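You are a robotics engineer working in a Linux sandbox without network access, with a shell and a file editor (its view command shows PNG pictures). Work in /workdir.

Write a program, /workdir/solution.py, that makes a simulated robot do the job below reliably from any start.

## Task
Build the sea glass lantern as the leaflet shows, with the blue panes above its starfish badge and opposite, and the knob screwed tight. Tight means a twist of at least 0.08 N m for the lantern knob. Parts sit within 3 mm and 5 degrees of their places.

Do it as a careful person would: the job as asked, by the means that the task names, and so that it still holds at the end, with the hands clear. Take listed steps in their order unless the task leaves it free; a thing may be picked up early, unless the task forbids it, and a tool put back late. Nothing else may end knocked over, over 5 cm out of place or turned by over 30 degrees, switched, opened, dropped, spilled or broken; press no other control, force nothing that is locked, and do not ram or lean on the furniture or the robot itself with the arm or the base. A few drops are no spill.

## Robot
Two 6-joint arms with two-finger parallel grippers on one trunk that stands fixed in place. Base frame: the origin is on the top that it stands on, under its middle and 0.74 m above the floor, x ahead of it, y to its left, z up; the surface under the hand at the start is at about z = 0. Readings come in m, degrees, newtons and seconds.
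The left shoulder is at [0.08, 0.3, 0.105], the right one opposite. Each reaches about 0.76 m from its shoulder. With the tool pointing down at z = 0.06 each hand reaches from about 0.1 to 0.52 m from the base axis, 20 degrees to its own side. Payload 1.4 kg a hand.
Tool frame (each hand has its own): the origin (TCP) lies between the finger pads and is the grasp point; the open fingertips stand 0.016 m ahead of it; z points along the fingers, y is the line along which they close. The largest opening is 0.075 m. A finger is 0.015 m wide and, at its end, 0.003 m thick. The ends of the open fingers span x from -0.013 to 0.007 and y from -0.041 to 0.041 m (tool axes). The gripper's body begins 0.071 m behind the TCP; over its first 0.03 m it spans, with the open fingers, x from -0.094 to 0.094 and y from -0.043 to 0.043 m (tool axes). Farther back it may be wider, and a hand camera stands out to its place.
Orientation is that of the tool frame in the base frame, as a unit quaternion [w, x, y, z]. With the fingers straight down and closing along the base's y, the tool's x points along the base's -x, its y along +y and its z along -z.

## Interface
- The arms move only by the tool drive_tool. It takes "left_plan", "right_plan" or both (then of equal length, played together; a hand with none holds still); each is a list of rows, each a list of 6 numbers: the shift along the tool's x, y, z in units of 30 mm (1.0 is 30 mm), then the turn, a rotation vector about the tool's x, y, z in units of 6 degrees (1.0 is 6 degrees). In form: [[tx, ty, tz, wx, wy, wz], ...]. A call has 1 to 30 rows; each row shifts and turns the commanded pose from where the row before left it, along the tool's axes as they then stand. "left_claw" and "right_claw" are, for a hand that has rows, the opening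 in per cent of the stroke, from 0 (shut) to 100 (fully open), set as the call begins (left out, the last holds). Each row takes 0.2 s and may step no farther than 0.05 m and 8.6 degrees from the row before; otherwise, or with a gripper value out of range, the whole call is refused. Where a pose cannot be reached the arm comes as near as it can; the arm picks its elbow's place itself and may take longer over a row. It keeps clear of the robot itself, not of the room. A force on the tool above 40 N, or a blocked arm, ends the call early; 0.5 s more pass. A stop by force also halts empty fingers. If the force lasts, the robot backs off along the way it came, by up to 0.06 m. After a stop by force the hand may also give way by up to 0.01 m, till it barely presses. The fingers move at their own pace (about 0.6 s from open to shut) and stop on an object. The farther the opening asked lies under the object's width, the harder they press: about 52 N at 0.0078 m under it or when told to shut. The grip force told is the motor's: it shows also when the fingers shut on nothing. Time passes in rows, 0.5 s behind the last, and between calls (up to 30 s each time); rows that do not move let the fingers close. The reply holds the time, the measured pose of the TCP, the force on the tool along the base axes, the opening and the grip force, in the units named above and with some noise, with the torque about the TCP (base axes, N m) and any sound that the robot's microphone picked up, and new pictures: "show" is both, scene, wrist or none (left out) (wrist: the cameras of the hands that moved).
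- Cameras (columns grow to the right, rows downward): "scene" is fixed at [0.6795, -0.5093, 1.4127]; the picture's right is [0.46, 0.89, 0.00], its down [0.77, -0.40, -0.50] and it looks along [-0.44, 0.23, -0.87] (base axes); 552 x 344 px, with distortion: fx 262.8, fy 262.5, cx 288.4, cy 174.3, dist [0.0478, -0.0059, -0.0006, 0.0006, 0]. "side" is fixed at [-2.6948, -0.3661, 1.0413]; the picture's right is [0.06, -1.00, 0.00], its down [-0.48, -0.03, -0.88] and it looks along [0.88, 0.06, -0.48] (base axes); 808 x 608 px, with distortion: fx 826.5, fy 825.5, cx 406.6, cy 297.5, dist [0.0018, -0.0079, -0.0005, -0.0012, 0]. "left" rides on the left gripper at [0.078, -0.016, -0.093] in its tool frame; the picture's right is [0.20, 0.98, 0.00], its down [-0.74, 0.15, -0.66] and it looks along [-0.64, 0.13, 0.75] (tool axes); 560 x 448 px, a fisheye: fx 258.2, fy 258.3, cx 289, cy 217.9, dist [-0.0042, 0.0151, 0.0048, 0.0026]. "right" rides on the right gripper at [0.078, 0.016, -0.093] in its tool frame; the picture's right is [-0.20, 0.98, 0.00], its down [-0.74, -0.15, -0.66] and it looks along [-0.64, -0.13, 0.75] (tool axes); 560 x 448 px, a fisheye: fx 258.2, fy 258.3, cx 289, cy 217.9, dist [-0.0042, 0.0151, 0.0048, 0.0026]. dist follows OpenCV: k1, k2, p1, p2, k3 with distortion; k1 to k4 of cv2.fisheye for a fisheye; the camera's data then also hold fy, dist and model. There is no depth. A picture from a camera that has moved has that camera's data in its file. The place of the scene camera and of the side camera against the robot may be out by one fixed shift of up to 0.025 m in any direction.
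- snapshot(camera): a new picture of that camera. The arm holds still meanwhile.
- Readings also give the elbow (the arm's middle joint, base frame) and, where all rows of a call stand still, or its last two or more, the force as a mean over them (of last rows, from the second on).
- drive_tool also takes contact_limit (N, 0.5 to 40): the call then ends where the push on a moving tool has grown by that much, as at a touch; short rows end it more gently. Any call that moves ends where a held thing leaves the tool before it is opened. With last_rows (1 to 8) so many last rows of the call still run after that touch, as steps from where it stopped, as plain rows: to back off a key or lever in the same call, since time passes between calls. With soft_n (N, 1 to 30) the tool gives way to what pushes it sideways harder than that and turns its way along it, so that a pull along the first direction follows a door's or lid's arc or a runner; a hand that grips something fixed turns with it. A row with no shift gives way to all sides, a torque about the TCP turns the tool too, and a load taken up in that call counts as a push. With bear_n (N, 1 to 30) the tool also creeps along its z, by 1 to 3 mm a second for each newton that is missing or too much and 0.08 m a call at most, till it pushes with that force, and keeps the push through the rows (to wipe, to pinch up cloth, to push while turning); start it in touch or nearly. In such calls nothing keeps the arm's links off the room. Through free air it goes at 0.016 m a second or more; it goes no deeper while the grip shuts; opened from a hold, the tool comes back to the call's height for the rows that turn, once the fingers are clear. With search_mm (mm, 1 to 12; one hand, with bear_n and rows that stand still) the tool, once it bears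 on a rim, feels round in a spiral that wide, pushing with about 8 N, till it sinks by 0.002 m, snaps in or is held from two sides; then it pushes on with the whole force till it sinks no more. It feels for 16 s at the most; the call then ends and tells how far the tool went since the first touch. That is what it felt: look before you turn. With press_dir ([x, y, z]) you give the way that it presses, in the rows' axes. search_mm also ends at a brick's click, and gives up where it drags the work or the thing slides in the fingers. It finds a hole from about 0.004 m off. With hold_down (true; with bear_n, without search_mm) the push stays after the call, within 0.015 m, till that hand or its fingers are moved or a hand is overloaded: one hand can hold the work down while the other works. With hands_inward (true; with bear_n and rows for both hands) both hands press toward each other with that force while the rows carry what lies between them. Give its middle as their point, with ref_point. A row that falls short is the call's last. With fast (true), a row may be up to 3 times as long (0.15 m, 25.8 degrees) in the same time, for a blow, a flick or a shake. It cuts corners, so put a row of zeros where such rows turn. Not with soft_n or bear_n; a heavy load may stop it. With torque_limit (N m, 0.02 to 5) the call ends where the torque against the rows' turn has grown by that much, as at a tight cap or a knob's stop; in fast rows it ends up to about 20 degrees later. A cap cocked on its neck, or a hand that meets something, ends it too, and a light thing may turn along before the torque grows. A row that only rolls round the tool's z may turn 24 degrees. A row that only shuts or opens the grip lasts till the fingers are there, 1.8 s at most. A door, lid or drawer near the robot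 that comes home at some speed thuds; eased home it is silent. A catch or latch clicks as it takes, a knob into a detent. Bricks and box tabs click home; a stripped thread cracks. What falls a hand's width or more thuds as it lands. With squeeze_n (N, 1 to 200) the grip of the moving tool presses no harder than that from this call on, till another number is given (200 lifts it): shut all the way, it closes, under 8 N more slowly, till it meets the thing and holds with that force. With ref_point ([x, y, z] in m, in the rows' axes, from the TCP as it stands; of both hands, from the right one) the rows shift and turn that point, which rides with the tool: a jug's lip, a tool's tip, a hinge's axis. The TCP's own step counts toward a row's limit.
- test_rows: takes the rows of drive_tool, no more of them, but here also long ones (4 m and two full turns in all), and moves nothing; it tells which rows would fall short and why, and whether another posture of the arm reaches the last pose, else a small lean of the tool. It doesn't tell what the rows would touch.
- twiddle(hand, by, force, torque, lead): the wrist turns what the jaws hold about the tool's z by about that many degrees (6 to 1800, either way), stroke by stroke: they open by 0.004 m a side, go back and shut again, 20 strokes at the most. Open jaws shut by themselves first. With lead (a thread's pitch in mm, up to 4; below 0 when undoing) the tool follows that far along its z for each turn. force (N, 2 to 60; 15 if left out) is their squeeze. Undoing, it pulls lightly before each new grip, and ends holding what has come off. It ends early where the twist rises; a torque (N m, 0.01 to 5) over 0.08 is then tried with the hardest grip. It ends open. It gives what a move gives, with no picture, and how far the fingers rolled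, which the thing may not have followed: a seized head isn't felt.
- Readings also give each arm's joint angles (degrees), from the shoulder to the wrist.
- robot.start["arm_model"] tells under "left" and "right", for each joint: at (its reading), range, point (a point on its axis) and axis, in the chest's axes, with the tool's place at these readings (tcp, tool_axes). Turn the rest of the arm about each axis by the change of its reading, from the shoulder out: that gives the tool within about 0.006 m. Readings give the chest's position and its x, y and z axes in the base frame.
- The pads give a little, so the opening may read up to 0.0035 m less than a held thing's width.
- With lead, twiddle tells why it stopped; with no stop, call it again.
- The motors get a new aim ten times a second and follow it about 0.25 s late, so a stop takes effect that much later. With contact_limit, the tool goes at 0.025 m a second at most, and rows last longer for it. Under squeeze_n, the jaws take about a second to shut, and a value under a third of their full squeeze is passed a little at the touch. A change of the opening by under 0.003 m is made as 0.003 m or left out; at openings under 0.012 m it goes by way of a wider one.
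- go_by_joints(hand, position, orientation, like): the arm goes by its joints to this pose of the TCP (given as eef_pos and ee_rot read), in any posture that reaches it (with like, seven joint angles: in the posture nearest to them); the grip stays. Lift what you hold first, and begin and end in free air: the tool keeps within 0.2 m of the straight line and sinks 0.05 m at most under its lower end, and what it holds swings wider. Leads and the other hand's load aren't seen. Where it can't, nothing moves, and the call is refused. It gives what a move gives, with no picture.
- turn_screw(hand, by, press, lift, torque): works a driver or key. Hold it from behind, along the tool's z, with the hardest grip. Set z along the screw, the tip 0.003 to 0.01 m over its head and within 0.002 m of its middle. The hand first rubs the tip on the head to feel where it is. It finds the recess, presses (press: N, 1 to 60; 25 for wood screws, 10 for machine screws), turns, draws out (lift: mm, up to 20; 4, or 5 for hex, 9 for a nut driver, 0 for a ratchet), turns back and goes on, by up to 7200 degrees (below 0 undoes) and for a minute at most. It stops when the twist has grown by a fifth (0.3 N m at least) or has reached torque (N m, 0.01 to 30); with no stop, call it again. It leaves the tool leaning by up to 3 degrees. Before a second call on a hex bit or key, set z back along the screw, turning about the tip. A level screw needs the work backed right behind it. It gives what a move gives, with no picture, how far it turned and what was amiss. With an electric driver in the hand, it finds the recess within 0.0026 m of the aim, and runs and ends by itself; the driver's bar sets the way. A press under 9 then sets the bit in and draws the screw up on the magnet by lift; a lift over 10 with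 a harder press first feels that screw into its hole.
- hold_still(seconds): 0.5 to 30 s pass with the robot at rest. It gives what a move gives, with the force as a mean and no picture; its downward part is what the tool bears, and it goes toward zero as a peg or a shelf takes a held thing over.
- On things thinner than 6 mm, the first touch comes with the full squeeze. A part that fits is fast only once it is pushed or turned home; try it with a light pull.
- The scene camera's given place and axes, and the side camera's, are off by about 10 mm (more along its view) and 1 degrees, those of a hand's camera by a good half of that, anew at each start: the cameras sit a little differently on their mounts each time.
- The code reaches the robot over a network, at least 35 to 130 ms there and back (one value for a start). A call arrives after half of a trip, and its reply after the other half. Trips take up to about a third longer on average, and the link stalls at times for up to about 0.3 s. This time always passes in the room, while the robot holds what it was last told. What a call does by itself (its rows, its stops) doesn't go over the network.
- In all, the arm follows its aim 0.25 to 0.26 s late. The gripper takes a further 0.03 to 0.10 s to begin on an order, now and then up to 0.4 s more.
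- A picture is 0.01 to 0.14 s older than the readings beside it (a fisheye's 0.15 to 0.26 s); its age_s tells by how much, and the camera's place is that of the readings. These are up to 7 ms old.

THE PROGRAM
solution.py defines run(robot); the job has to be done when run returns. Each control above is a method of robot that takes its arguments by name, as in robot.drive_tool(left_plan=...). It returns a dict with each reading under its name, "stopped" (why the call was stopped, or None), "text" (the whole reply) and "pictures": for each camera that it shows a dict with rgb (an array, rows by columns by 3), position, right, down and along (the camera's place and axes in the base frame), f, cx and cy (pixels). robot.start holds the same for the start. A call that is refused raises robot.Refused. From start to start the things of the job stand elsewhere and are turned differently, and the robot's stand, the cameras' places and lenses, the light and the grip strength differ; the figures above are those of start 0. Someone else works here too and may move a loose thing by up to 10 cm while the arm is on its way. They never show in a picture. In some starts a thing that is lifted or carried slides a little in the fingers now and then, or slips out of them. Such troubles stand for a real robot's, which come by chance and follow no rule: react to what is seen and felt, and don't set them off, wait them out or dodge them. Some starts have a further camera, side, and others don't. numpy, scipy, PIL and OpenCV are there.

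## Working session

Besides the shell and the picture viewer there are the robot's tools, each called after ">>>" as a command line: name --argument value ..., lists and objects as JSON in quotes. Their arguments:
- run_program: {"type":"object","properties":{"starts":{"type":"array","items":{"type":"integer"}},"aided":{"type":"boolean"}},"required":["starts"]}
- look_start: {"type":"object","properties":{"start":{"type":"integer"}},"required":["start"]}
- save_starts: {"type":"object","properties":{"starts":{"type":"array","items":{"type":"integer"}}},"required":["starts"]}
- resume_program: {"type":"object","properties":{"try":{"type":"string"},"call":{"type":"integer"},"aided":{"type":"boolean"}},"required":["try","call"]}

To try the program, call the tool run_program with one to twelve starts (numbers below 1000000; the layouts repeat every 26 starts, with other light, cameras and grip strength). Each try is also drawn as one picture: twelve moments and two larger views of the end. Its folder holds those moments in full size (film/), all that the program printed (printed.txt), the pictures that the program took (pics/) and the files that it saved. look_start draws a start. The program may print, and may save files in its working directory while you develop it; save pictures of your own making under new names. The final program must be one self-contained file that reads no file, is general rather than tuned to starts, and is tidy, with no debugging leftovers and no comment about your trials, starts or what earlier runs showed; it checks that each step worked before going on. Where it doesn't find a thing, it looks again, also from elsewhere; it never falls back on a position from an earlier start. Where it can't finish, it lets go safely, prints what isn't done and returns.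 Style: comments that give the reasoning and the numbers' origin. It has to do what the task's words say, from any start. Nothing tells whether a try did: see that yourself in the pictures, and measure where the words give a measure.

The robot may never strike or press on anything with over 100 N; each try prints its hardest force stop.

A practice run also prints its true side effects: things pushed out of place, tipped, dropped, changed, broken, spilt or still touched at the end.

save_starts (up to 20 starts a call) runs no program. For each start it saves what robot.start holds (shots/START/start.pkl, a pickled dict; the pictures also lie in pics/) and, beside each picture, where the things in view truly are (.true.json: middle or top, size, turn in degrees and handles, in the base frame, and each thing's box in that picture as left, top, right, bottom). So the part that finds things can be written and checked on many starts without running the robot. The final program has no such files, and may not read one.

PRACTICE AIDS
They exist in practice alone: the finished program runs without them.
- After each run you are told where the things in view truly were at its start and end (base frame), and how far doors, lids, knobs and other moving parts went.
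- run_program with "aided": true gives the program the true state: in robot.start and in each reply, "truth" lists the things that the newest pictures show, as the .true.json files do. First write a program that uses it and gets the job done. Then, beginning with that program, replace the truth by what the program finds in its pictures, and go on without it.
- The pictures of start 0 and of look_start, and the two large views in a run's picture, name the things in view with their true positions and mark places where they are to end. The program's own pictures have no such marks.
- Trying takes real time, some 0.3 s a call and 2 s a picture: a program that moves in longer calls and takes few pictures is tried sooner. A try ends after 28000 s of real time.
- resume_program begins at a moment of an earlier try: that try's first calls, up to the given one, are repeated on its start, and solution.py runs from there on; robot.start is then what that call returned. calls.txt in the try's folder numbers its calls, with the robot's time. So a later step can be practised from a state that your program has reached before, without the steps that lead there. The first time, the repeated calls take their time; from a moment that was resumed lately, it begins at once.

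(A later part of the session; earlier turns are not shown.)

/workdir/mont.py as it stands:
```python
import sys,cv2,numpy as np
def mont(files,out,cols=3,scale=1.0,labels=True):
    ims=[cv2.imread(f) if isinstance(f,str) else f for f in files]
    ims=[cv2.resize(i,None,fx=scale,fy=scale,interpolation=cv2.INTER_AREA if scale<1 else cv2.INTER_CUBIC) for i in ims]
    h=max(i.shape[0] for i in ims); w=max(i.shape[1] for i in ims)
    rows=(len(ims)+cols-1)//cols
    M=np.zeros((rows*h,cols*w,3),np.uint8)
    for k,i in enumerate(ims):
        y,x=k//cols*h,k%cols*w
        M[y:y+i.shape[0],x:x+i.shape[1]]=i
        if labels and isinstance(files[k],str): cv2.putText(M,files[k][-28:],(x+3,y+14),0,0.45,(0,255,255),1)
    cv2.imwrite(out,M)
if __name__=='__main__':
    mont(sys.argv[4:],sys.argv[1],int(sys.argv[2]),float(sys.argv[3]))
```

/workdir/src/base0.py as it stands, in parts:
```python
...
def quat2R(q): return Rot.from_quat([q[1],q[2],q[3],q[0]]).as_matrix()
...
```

>>> run_program --starts '[1,3]' --aided true

```text
start 1: the program ran to its end; ended at 176 s after 83 calls; force stops 0; side effects: none; picture: runs/005_start1/film.png
truly, at the start (base frame, m): lantern post middle [0.587, -0.454, 0.069], turned -45.0 degrees; lantern post middle [0.626, -0.414, 0.069], turned -45.0 degrees; lantern post middle [0.666, -0.375, 0.069], turned -45.0 degrees; lantern post middle [0.706, -0.335, 0.069], turned -45.0 degrees; blue mosaic pane middle [0.255, 0.122, 0.055], turned -44.0 degrees; green mosaic pane middle [0.138, 0.001, 0.055], turned -44.0 degrees; green mosaic pane middle [0.216, 0.081, 0.055], turned -44.0 degrees; blue mosaic pane middle [0.177, 0.041, 0.055], turned -44.0 degrees; brass candle holder middle [0.213, -0.059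, 0.019], turned -44.0 degrees; battery candle middle [0.265, -0.11, 0.037], turned -44.0 degrees; lantern top frame middle [0.322, 0.002, 0.013], turned -44.0 degrees; lantern roof middle [0.576, -0.265, 0.039], turned -45.0 degrees; lantern knob middle [0.5, -0.325, 0.024], turned -1.0 degrees; lantern base middle [0.398, -0.175, 0.019], turned -45.0 degrees; lantern post board middle [0.578, -0.327, 0.012], turned -45.0 degrees; lantern pane board middle [0.249, 0.01, 0.011], turned -44.0 degrees
truly, at the end (base frame, m): lantern post middle [0.587, -0.454, 0.069], turned -45.0 degrees; lantern post middle [0.626, -0.414, 0.069], turned -45.0 degrees; lantern post middle [0.666, -0.375, 0.069], turned -45.0 degrees; lantern post middle [0.706, -0.335, 0.069], turned -45.0 degrees; blue mosaic pane middle [0.255, 0.122, 0.055], turned -44.0 degrees; green mosaic pane middle [0.138, 0.001, 0.055], turned -44.0 degrees; green mosaic pane middle [0.216, 0.081, 0.055], turned -44.0 degrees; blue mosaic pane middle [0.177, 0.041, 0.055], turned -44.0 degrees; brass candle holder middle [0.213, -0.059, 0.019], turned -44.0 degrees; battery candle middle [0.265, -0.11, 0.037], turned -44.0 degrees; lantern top frame middle [0.322, 0.002, 0.013], turned -44.0 degrees; lantern roof middle [0.576, -0.265, 0.039], turned -45.0 degrees; lantern knob middle [0.5, -0.325, 0.024], turned -1.0 degrees; lantern base middle [0.398, -0.175, 0.019], turned -45.0 degrees; lantern pane board middle [0.249, 0.01, 0.011], turned -44.0 degrees; lantern leaflet middle [0.555, 0.06, 0.133], turned -45.0 degrees
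eg [-0.4 -0.4  0.9] F [-1.5, 1.8, -1.2] q [ 63.5  10.1  77.1  59.6  87.7 -25.2] None
cal left err mm [1.8 0.1 1.5] deg [-0.3 -0.4  1. ] F [-3.0, 4.7, -4.0] q [ 56.9  15.8  67.4  60.6  73.9 -37.2] None
cal left err mm [-2.1  1.3 -0. ] deg [ 0.3  0.2 -0.9] F [-3.8, 4.0, -1.0] q [ 49.2  30.6  61.7  56.6  78.7 -29.6] None
cal left err mm [ 2.5 -2.1 -1.6] deg [-0.3 -0.1 -0.6] F [1.0, 0.6, -1.8] q [52.8 24.1 52.3 71.1 79.2 -6.1] None
cal left err mm [ 0.6  2.1 -0.1] deg [ 0.4 -0.1 -0. ] F [-4.1, 6.4, -3.2] q [59.3 38.3 47.  64.1 79.3 -4. ] None
cal left err mm [-0.7  1.3 -1.8] deg [ 0.7  0.4 -0.5] F [3.1, -3.0, 2.3] q [59.7 17.2 68.9 54.1 81.7 10.2] None
cal left err mm [-0.1 -3.  -0.6] deg [-0.8  0.7  0.1] F [1.8, -2.1, 1.3] q [ 66.3  15.7  64.9  72.5 101.1  -1.3] None
cal left err mm [-1.2  0.4 -1.7] deg [ 0.6  0.5 -0.6] F [1.2, -4.2, 2.7] q [ 67.1   8.6  83.9  50.5 113.1  10.5] None
cal left err mm [2.6 0.2 0.3] deg [ 0.2 -0.4  0.1] F [-0.6, 0.2, -1.2] q [ 52.9   7.7  81.5  52.6 106.1  25.4] None
cal left err mm [1.2 4.  1.1] deg [ 0.8 -0.2  0.1] F [0.1, 0.9, 1.3] q [54.5 10.7 84.8 35.1 99.9 25.7] None
cal left err mm [ 2.7 -1.1  2.2] deg [-0.1 -0.7 -0. ] F [-2.1, 3.9, -3.2] q [63.6 11.  85.9 45.4 95.5 30.8] None
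cal left err mm [-1.4  0.3 -1.6] deg [ 0.4  0.8 -0.2] F [1.8, -3.4, 1.8] q [ 58.9   7.1  93.3  42.6 101.9  30.7] None
cal left err mm [ 2.9 -0.1  1.3] deg [ 0.2 -0.7 -0.2] F [-4.4, 5.2, -3.7] q [47.  24.4 58.  66.8 98.3 34.2] None
obs left err mm [ 0.9  1.3 -1.1] deg [0.6 0.4 0.9] F [1.8, -2.3, 2.7] q [54.9 -6.9 93.5 49.1 90.6  0.6] None
 right err mm [-0.3  0.   0.1] deg [-0.  -0.3 -0.7] F [-4.0, -1.3, -2.7] q [ 20.5  19.4  76.   84.3  90.2 -13.8] None
side right err mm [-0.7 -2.2  0.5] deg [ 0.  -0.5  0.5] F [-5.2, -2.3, -2.4] q [ 23.4  26.   68.9  84.7  90.1 -12.1] None
 right err mm [-1.8 -1.5 -0.7] deg [0.  0.3 0.7] F [3.5, 0.7, 2.5] q [11.  13.2 84.3 82.7 90.  65.3] None
side right err mm [-1.7 -2.5  0.2] deg [ 0.  -0.2  0.6] F [-4.2, -1.5, -0.8] q [14.9 18.6 79.4 81.9 90.  69.4] None
 right err mm [-1.8 -1.1 -0.7] deg [-0.3  0.7 -0.7] F [2.3, 0.4, 2.3] q [ 14.8 -11.4 112.9  45.8  79.  -16.2] None
side right err mm [-3.6 -0.6 -0.9] deg [0.  0.6 0.7] F [-3.2, -1.8, -1.9] q [ 19.4  -5.8 110.7  41.8  80.6 -13.4] None
 right err mm [0.2 1.6 0.5] deg [ 1.  -0.1 -0.6] F [-1.5, -1.2, -0.8] q [ 24.8  15.   81.6  83.   89.2 -54.6] None
side right err mm [0.4 1.9 0.9] deg [ 0.8 -0.1  0.6] F [-2.7, -3.3, -3.1] q [ 27.9  22.2  74.2  83.2  89.3 -52.7] None

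start 3: the program ran to its end; ended at 179 s after 83 calls; force stops 0; side effects: none; picture: runs/005_start3/film.png
truly, at the start (base frame, m): lantern post middle [0.587, -0.454, 0.069], turned -45.0 degrees; lantern post middle [0.626, -0.414, 0.069], turned -45.0 degrees; lantern post middle [0.666, -0.375, 0.069], turned -45.0 degrees; lantern post middle [0.706, -0.335, 0.069], turned -45.0 degrees; blue mosaic pane middle [0.253, 0.117, 0.055], turned -45.0 degrees; green mosaic pane middle [0.134, -0.001, 0.055], turned -45.0 degrees; green mosaic pane middle [0.214, 0.078, 0.055], turned -45.0 degrees; blue mosaic pane middle [0.174, 0.038, 0.055], turned -45.0 degrees; brass candle holder middle [0.209, -0.063, 0.019], turned -45.0 degrees; battery candle middle [0.207, -0.188, 0.019], turned 141.0 degrees; lantern top frame middle [0.319, -0.004, 0.013], turned -45.0 degrees; lantern roof middle [0.538, -0.315, 0.039], turned 133.0 degrees; lantern knob middle [0.399, -0.407, 0.016], turned -62.0 degrees; lantern base middle [0.398, -0.175, 0.019], turned -45.0 degrees; lantern post board middle [0.578, -0.327, 0.012], turned -45.0 degrees; lantern pane board middle [0.246, 0.006, 0.011], turned -45.0 degrees
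truly, at the end (base frame, m): lantern post middle [0.587, -0.454, 0.069], turned -45.0 degrees; lantern post middle [0.626, -0.414, 0.069], turned -45.0 degrees; lantern post middle [0.666, -0.375, 0.069], turned -45.0 degrees; lantern post middle [0.706, -0.335, 0.069], turned -45.0 degrees; blue mosaic pane middle [0.253, 0.117, 0.055], turned -45.0 degrees; green mosaic pane middle [0.134, -0.001, 0.055], turned -45.0 degrees; green mosaic pane middle [0.214, 0.078, 0.055], turned -45.0 degrees; blue mosaic pane middle [0.174, 0.038, 0.055], turned -45.0 degrees; brass candle holder middle [0.209, -0.063, 0.019], turned -45.0 degrees; battery candle middle [0.207, -0.188, 0.019], turned 141.0 degrees; lantern top frame middle [0.319, -0.004, 0.013], turned -45.0 degrees; lantern roof middle [0.538, -0.315, 0.039], turned 133.0 degrees; lantern knob middle [0.399, -0.407, 0.016], turned -62.0 degrees; lantern base middle [0.398, -0.175, 0.019], turned -45.0 degrees; lantern pane board middle [0.246, 0.006, 0.011], turned -45.0 degrees; lantern leaflet middle [0.582, 0.009, 0.133], turned -45.0 degrees
1. ] F [-1.5, 3.6, -4.4] q [ 63.5  10.4  76.8  59.5  87.9 -25.3] None
cal left err mm [ 3.7 -0.5  2.8] deg [-0.4 -0.6  0.7] F [-4.0, 3.4, -4.2] q [ 56.8  16.1  66.8  60.8  73.9 -37.6] None
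cal left err mm [-3.1  1.7 -0.7] deg [ 0.3  0.3 -0.6] F [-3.9, 3.3, -3.0] q [ 49.2  30.3  62.2  56.3  78.8 -29.2] None
cal left err mm [ 1.4 -3.5 -0.9] deg [-0.4 -0.2 -0.5] F [3.9, -4.8, 4.3] q [53.1 24.  52.3 70.9 79.5 -5.9] None
cal left err mm [ 1.   3.5 -0.1] deg [ 0.6 -0.3 -0.1] F [-4.0, 6.9, -2.8] q [59.2 38.1 47.3 64.1 79.4 -4.3] None
cal left err mm [-1.5  0.6 -4.6] deg [ 0.4  0.5 -0.6] F [3.2, -4.8, 2.8] q [59.7 16.9 69.9 53.2 81.6 10.4] None
cal left err mm [-0.7 -3.8 -0.5] deg [-0.7  0.2  0.4] F [1.8, -3.7, 3.1] q [ 66.7  15.6  65.   72.3 101.8  -0.9] None
cal left err mm [-2.   1.7 -2.1] deg [ 1.   0.6 -0.7] F [1.9, -0.6, 0.8] q [ 67.1   8.6  83.9  50.9 113.1  10.5] None
cal left err mm [ 2.9 -0.7  0.7] deg [ 0.2 -0.8 -0.1] F [-0.3, 1.8, -3.0] q [ 52.9   7.6  81.5  52.4 106.2  25.1] None
cal left err mm [ 2.1  4.1 -1.5] deg [ 0.7 -0.   0. ] F [0.7, -1.7, 2.1] q [54.3 10.6 85.6 34.3 99.8 25.5] None
cal left err mm [ 3.2 -0.8  1.3] deg [-0.4 -0.7 -0.2] F [0.9, -0.8, 1.5] q [63.4 10.7 86.7 44.6 95.2 30.5] None
cal left err mm [-3.2  0.3 -1.8] deg [ 0.5  0.6 -0.6] F [2.4, -4.2, 2.7] q [ 59.2   6.9  93.5  42.5 102.2  30.6] None
cal left err mm [3.1 0.6 3.4] deg [ 0.1 -0.8 -0.3] F [-3.7, 4.7, -4.7] q [46.9 24.4 57.6 67.  98.3 34.1] None
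obs left err mm [ 0.4  1.6 -0.7] deg [0.6 0.6 0.9] F [0.7, -2.0, 3.5] q [54.9 -6.8 93.2 49.4 90.5  0.7] None
 right err mm [-0.1 -1.4 -0.1] deg [-0.1 -0.4 -0.4] F [-4.6, -0.7, -1.7] q [ 20.3  19.2  76.4  84.1  90.2 -14.3] None
side right err mm [ 0.2 -1.1  0.4] deg [ 0.  -0.5  0.6] F [-5.6, -2.0, -2.2] q [ 23.5  26.3  68.5  84.7  90.1 -12.1] None
 right err mm [-2.1 -0.3 -0.5] deg [-0.4  0.3  1. ] F [3.6, 0.2, 1.1] q [11.3 13.4 84.  83.  90.3 65.4] None
side right err mm [-2.4 -2.5  1.5] deg [-0.2  0.1  0.7] F [-3.3, -1.3, -1.1] q [15.  18.9 78.8 82.6 90.2 69.4] None
 right err mm [-2.3 -0.7 -0.1] deg [-0.1  0.6 -0.6] F [2.2, 1.2, 2.4] q [ 14.7 -11.5 112.9  45.9  78.8 -16.3] None
side right err mm [-3.7 -1.2 -1.8] deg [0.1 0.5 0.7] F [-2.9, -1.7, -1.6] q [ 19.2  -6.  111.   41.5  80.4 -13.6] None
 right err mm [-0.4  1.7 -0.4] deg [ 0.8 -0.1 -0.7] F [-3.1, -2.6, -2.1] q [ 24.9  15.   81.8  82.8  89.3 -54.4] None
side right err mm [-0.4  1.3  1.2] deg [ 0.7 -0.1  0.3] F [-4.0, -3.0, -2.6] q [ 27.8  22.   74.5  83.1  89.4 -52.5] None
```

```bash
cd /workdir; ls runs/005_start1/pics/*.png | xargs -n1 basename | tr '\n' ' '; python3 - <<'E'
from mont import *
import glob
L=sorted(glob.glob('runs/005_start1/pics/*_left.png'))[-4:]
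mont([cv2.rotate(cv2.imread(f),cv2.ROTATE_180) for f in L],'v/a.png',2,1.6)
R=sorted(glob.glob('runs/005_start3/pics/*_right.png'))
mont(R[8:44:3],'v/b.png',4,0.85)
E
```

```text
000_left.png 000_right.png 000_scene.png 000_side.png 003_right.png 005_right.png 006_right.png 007_right.png 009_right.png 010_right.png 011_right.png 014_right.png 016_right.png 017_right.png 018_right.png 020_right.png 021_right.png 022_right.png 024_right.png 025_right.png 026_right.png 028_right.png 029_right.png 030_right.png 032_right.png 033_right.png 034_right.png 036_right.png 037_right.png 039_right.png 040_right.png 041_right.png 043_right.png 044_right.png 045_right.png 047_right.png 048_right.png 049_right.png 051_right.png 052_right.png 053_right.png 055_right.png 056_right.png 057_right.png 059_right.png 060_right.png 061_right.png 063_right.png 064_right.png 065_right.png 067_right.png 074_left.png 075_left.png 076_left.png 078_left.png 079_left.png 080_left.png 081_left.png 083_left.png 084_left.png 085_left.png 086_left.png 088_left.png 089_left.png 090_left.png 091_left.png 093_left.png 097_right.png 098_left.png 100_right.png 101_left.png 104_right.png 105_left.png 107_right.png 108_left.png 
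```

View /workdir/v/a.png

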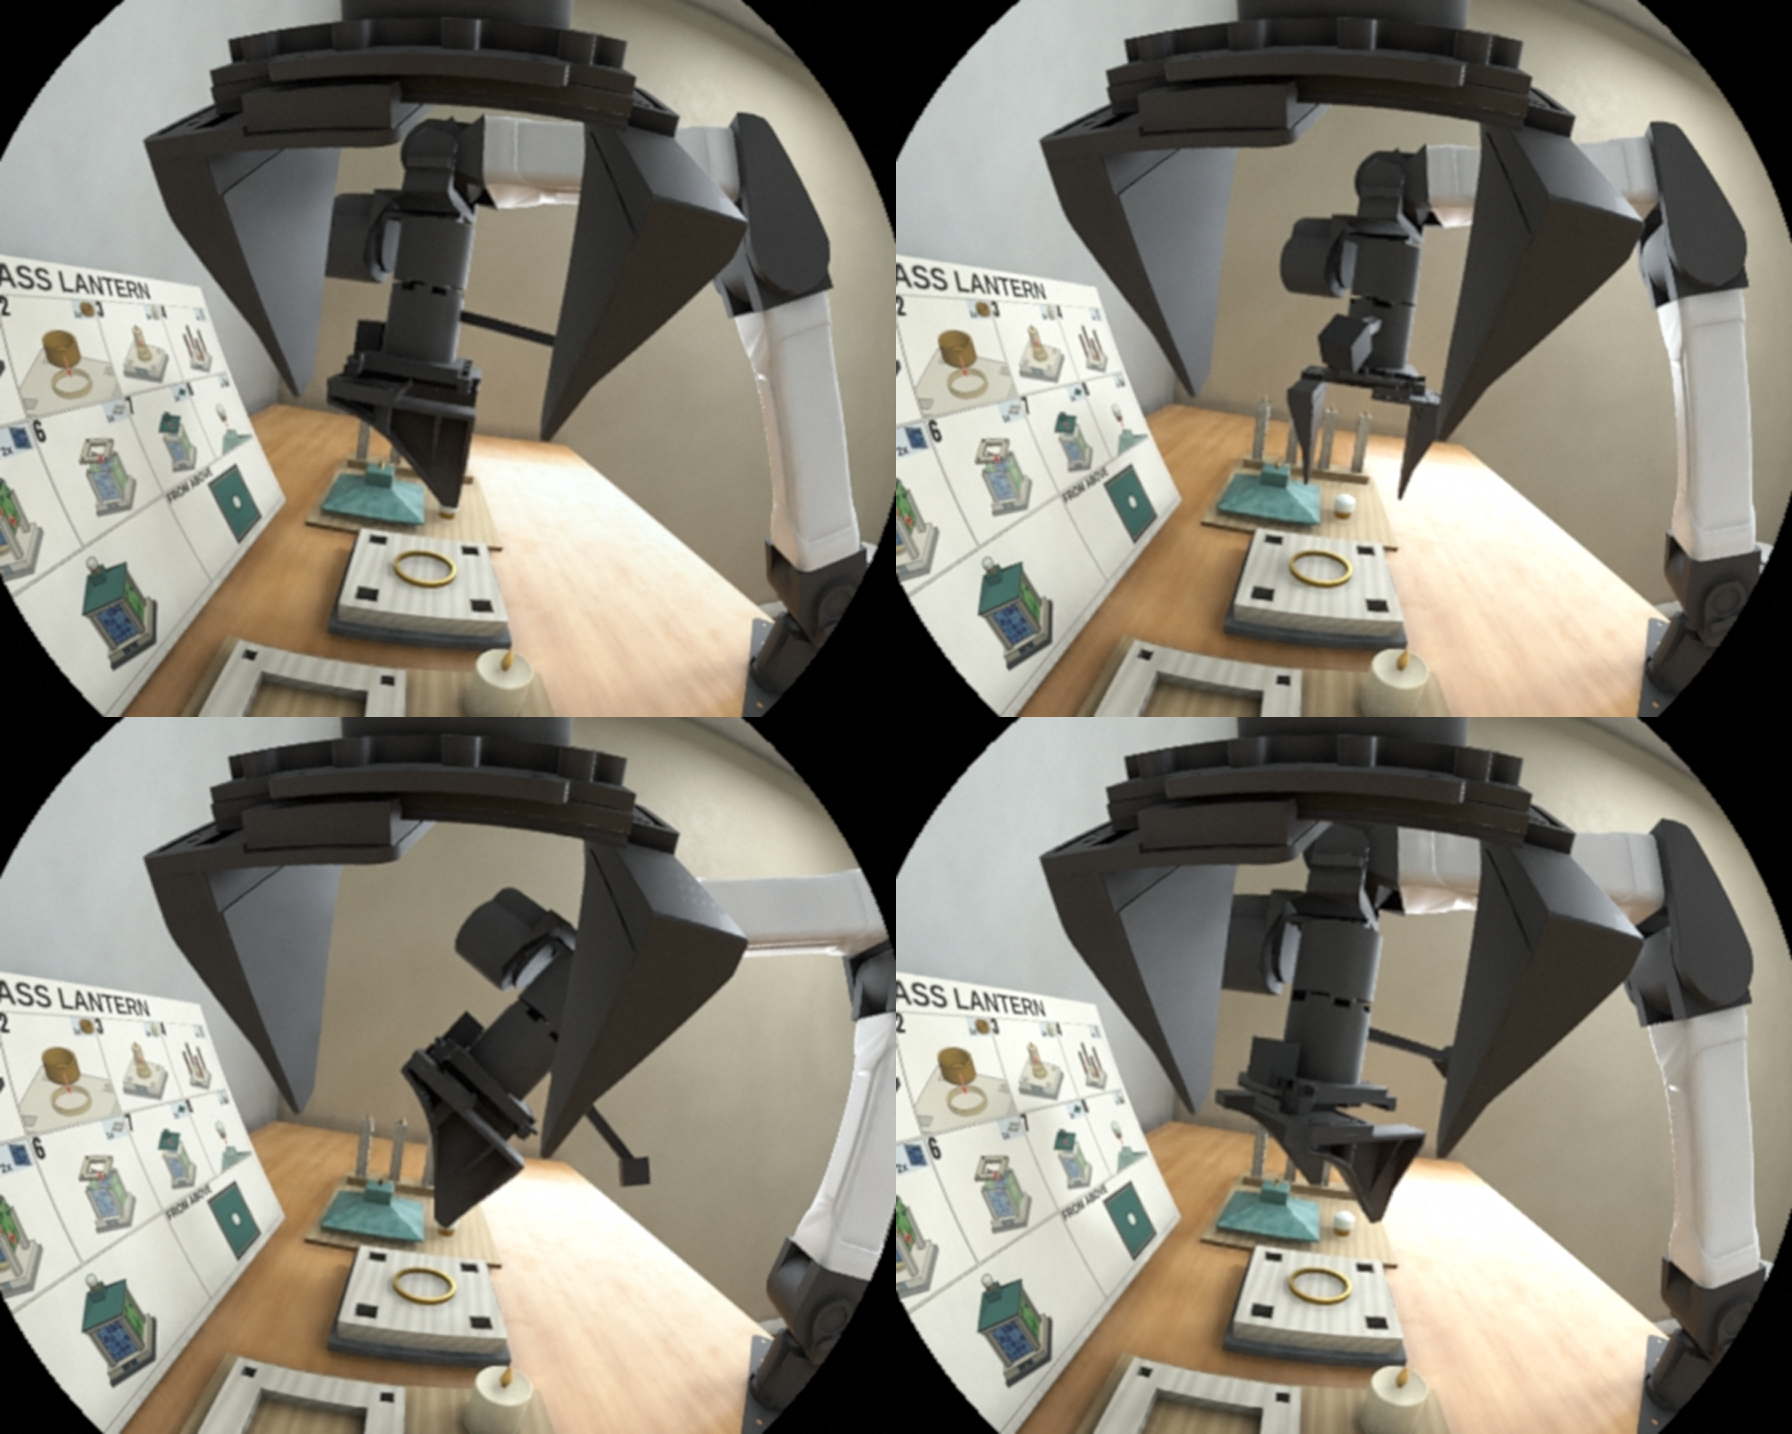

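View /workdir/v/b.png

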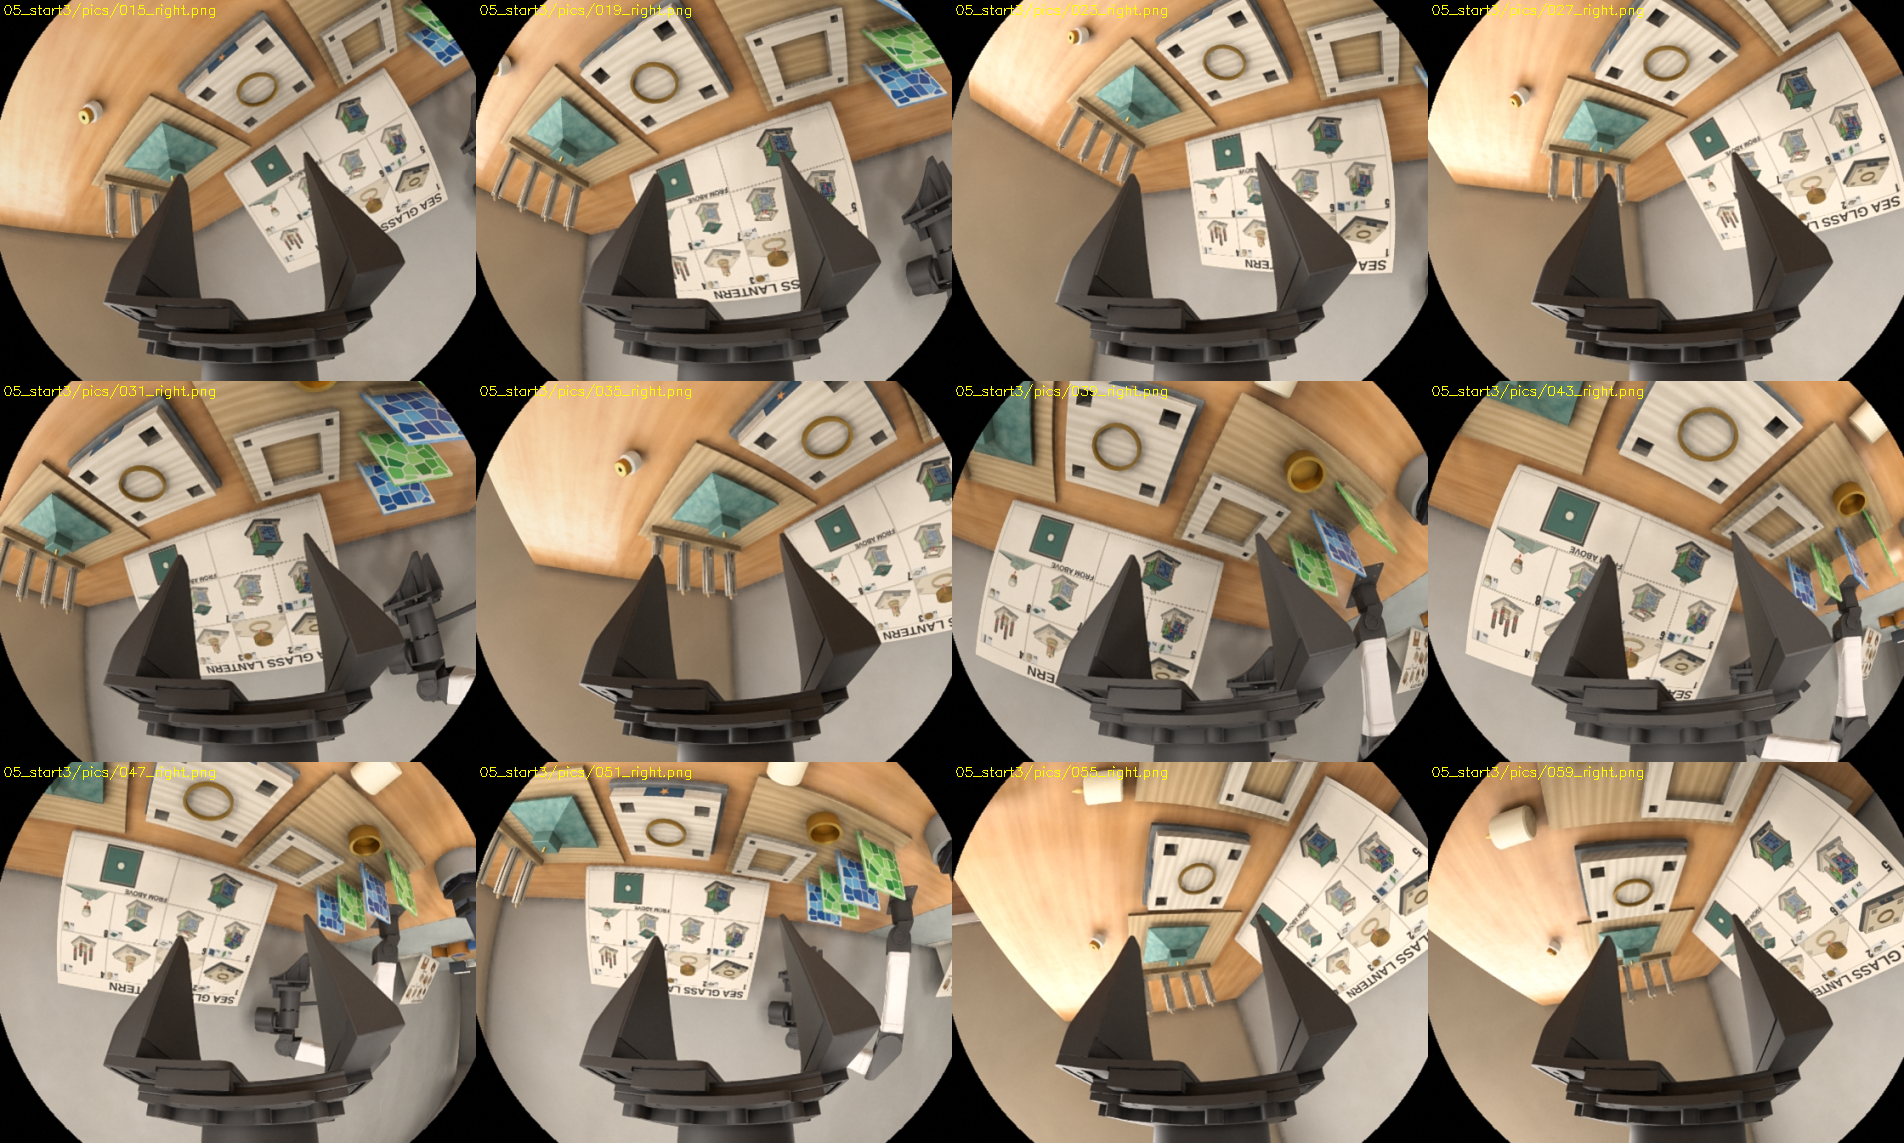

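```bash
cd /workdir; cat > dev0.py <<'E'
exec(open('src/base0.py').read())
import glob,os
from mont import mont
np.set_printoptions(precision=4,suppress=True,linewidth=170)
def load(run):
    log=pickle.load(open(f'{run}/log.pkl','rb'))
    files={c:sorted(glob.glob(f'{run}/pics/*_{c}.png'))[1:] for c in('left','right')}
    out=[];k={'left':0,'right':0}
    for l in log:
        for c,p in l['pics'].items():
            if c in k:
                f=files[c][k[c]];k[c]+=1
                out.append(dict(file=f,hand=c,meta=p,l=l))
    return out
def proj(m,P):
    X=(P-m['position'])@np.array([m['right'],m['down'],m['along']]).T
    r=np.hypot(X[...,0],X[...,1])+1e-12;t=np.arctan2(r,X[...,2]);k=m['dist'];t2=t*t
    d=t*(1+t2*(k[0]+t2*(k[1]+t2*(k[2]+t2*k[3]))))
    return np.stack([m['cx']+m['f']*d*X[...,0]/r,m['cy']+m['fy']*d*X[...,1]/r],-1)
def ortho(img,m,o,a,b,w,h,res):
    g=np.mgrid[-h/2:h/2:res,-w/2:w/2:res]
    P=np.array(o)+g[1][...,None]*np.array(a)+g[0][...,None]*np.array(b)
    x=proj(m,P).astype('f4');return cv2.remap(img,x[...,0],x[...,1],cv2.INTER_CUBIC)
U=np.array([1,-1,0])/2**.5;V=np.array([1,1,0])/2**.5;Z=np.array([0,0,1.])
E
cat > t.py <<'E'
from dev0 import *
for s in (1,3):
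    D=load(f'runs/005_start{s}')
    ims=[]
    for d in D[7:47:2]:
        im=ortho(cv2.imread(d['file']),d['meta'],[0.398,-0.175,0.032],U,-V,0.24,0.24,0.001)
        cv2.rectangle(im,(52,52),(188,188),(0,0,255),1);ims.append(im)
    mont(ims,f'v/{"ab"[s==3]}.png',7)
a=np.vstack([cv2.imread('v/a.png'),cv2.imread('v/b.png')]);cv2.imwrite('v/a.png',a)
for s in range(6):
    d=pickle.load(open(f'shots/{s}/start.pkl','rb'))
    for h in('left','right'):
        p=d['pictures'][h];R=quat2R(d[h+'_ee_rot']);print(s,h,R.T@(p['position']-d[h+'_eef_pos']),R.T@p['along'],R.T@p['right'],p['f'],p['cx'],p['cy'],p['dist'])
E
python3 t.py
```

```text
0 left [ 0.0782 -0.0154 -0.0929] [-0.6417  0.1319  0.7556] [0.2028 0.9793 0.0013] 258.2 289.0 217.9 [-0.0042  0.0151  0.0048  0.0026]
0 right [ 0.0777  0.0168 -0.0931] [-0.6429 -0.1326  0.7543] [-0.203   0.9792 -0.0008] 258.2 289.0 217.9 [-0.0042  0.0151  0.0048  0.0026]
1 left [ 0.0782 -0.0167 -0.093 ] [-0.6427  0.134   0.7543] [0.2048 0.9788 0.0007] 258.2 289.0 217.9 [-0.0042  0.0151  0.0048  0.0026]
1 right [ 0.0788  0.016  -0.0927] [-0.644  -0.1318  0.7536] [-0.202   0.9794 -0.0014] 258.2 289.0 217.9 [-0.0042  0.0151  0.0048  0.0026]
2 left [ 0.0774 -0.0166 -0.0929] [-0.6445  0.1328  0.7529] [0.203  0.9792 0.0009] 258.2 289.0 217.9 [-0.0042  0.0151  0.0048  0.0026]
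2 right [ 0.0779  0.0153 -0.0928] [-0.6436 -0.1326  0.7538] [-0.203   0.9792 -0.0011] 258.2 289.0 217.9 [-0.0042  0.0151  0.0048  0.0026]
3 left [ 0.078  -0.015  -0.0929] [-0.6444  0.1328  0.7531] [0.203  0.9791 0.001 ] 258.2 289.0 217.9 [-0.0042  0.0151  0.0048  0.0026]
3 right [ 0.077   0.0168 -0.0928] [-0.6444 -0.1327  0.753 ] [-0.2015  0.9795  0.0001] 258.2 289.0 217.9 [-0.0042  0.0151  0.0048  0.0026]
4 left [ 0.0769 -0.0164 -0.093 ] [-0.6411  0.1338  0.7557] [ 0.2042  0.9789 -0.0002] 258.2 289.0 217.9 [-0.0042  0.0151  0.0048  0.0026]
4 right [ 0.0779  0.0154 -0.093 ] [-0.6426 -0.1307  0.7549] [-0.1997  0.9799 -0.0004] 258.2 289.0 217.9 [-0.0042  0.0151  0.0048  0.0026]
5 left [ 0.0781 -0.0166 -0.0928] [-0.6426  0.1355  0.7542] [ 0.2041  0.979  -0.0019] 258.2 289.0 217.9 [-0.0042  0.0151  0.0048  0.0026]
5 right [ 0.0779  0.0163 -0.0929] [-0.6422 -0.1317  0.7551] [-0.2014  0.9795 -0.0004] 258.2 289.0 217.9 [-0.0042  0.0151  0.0048  0.0026]
```

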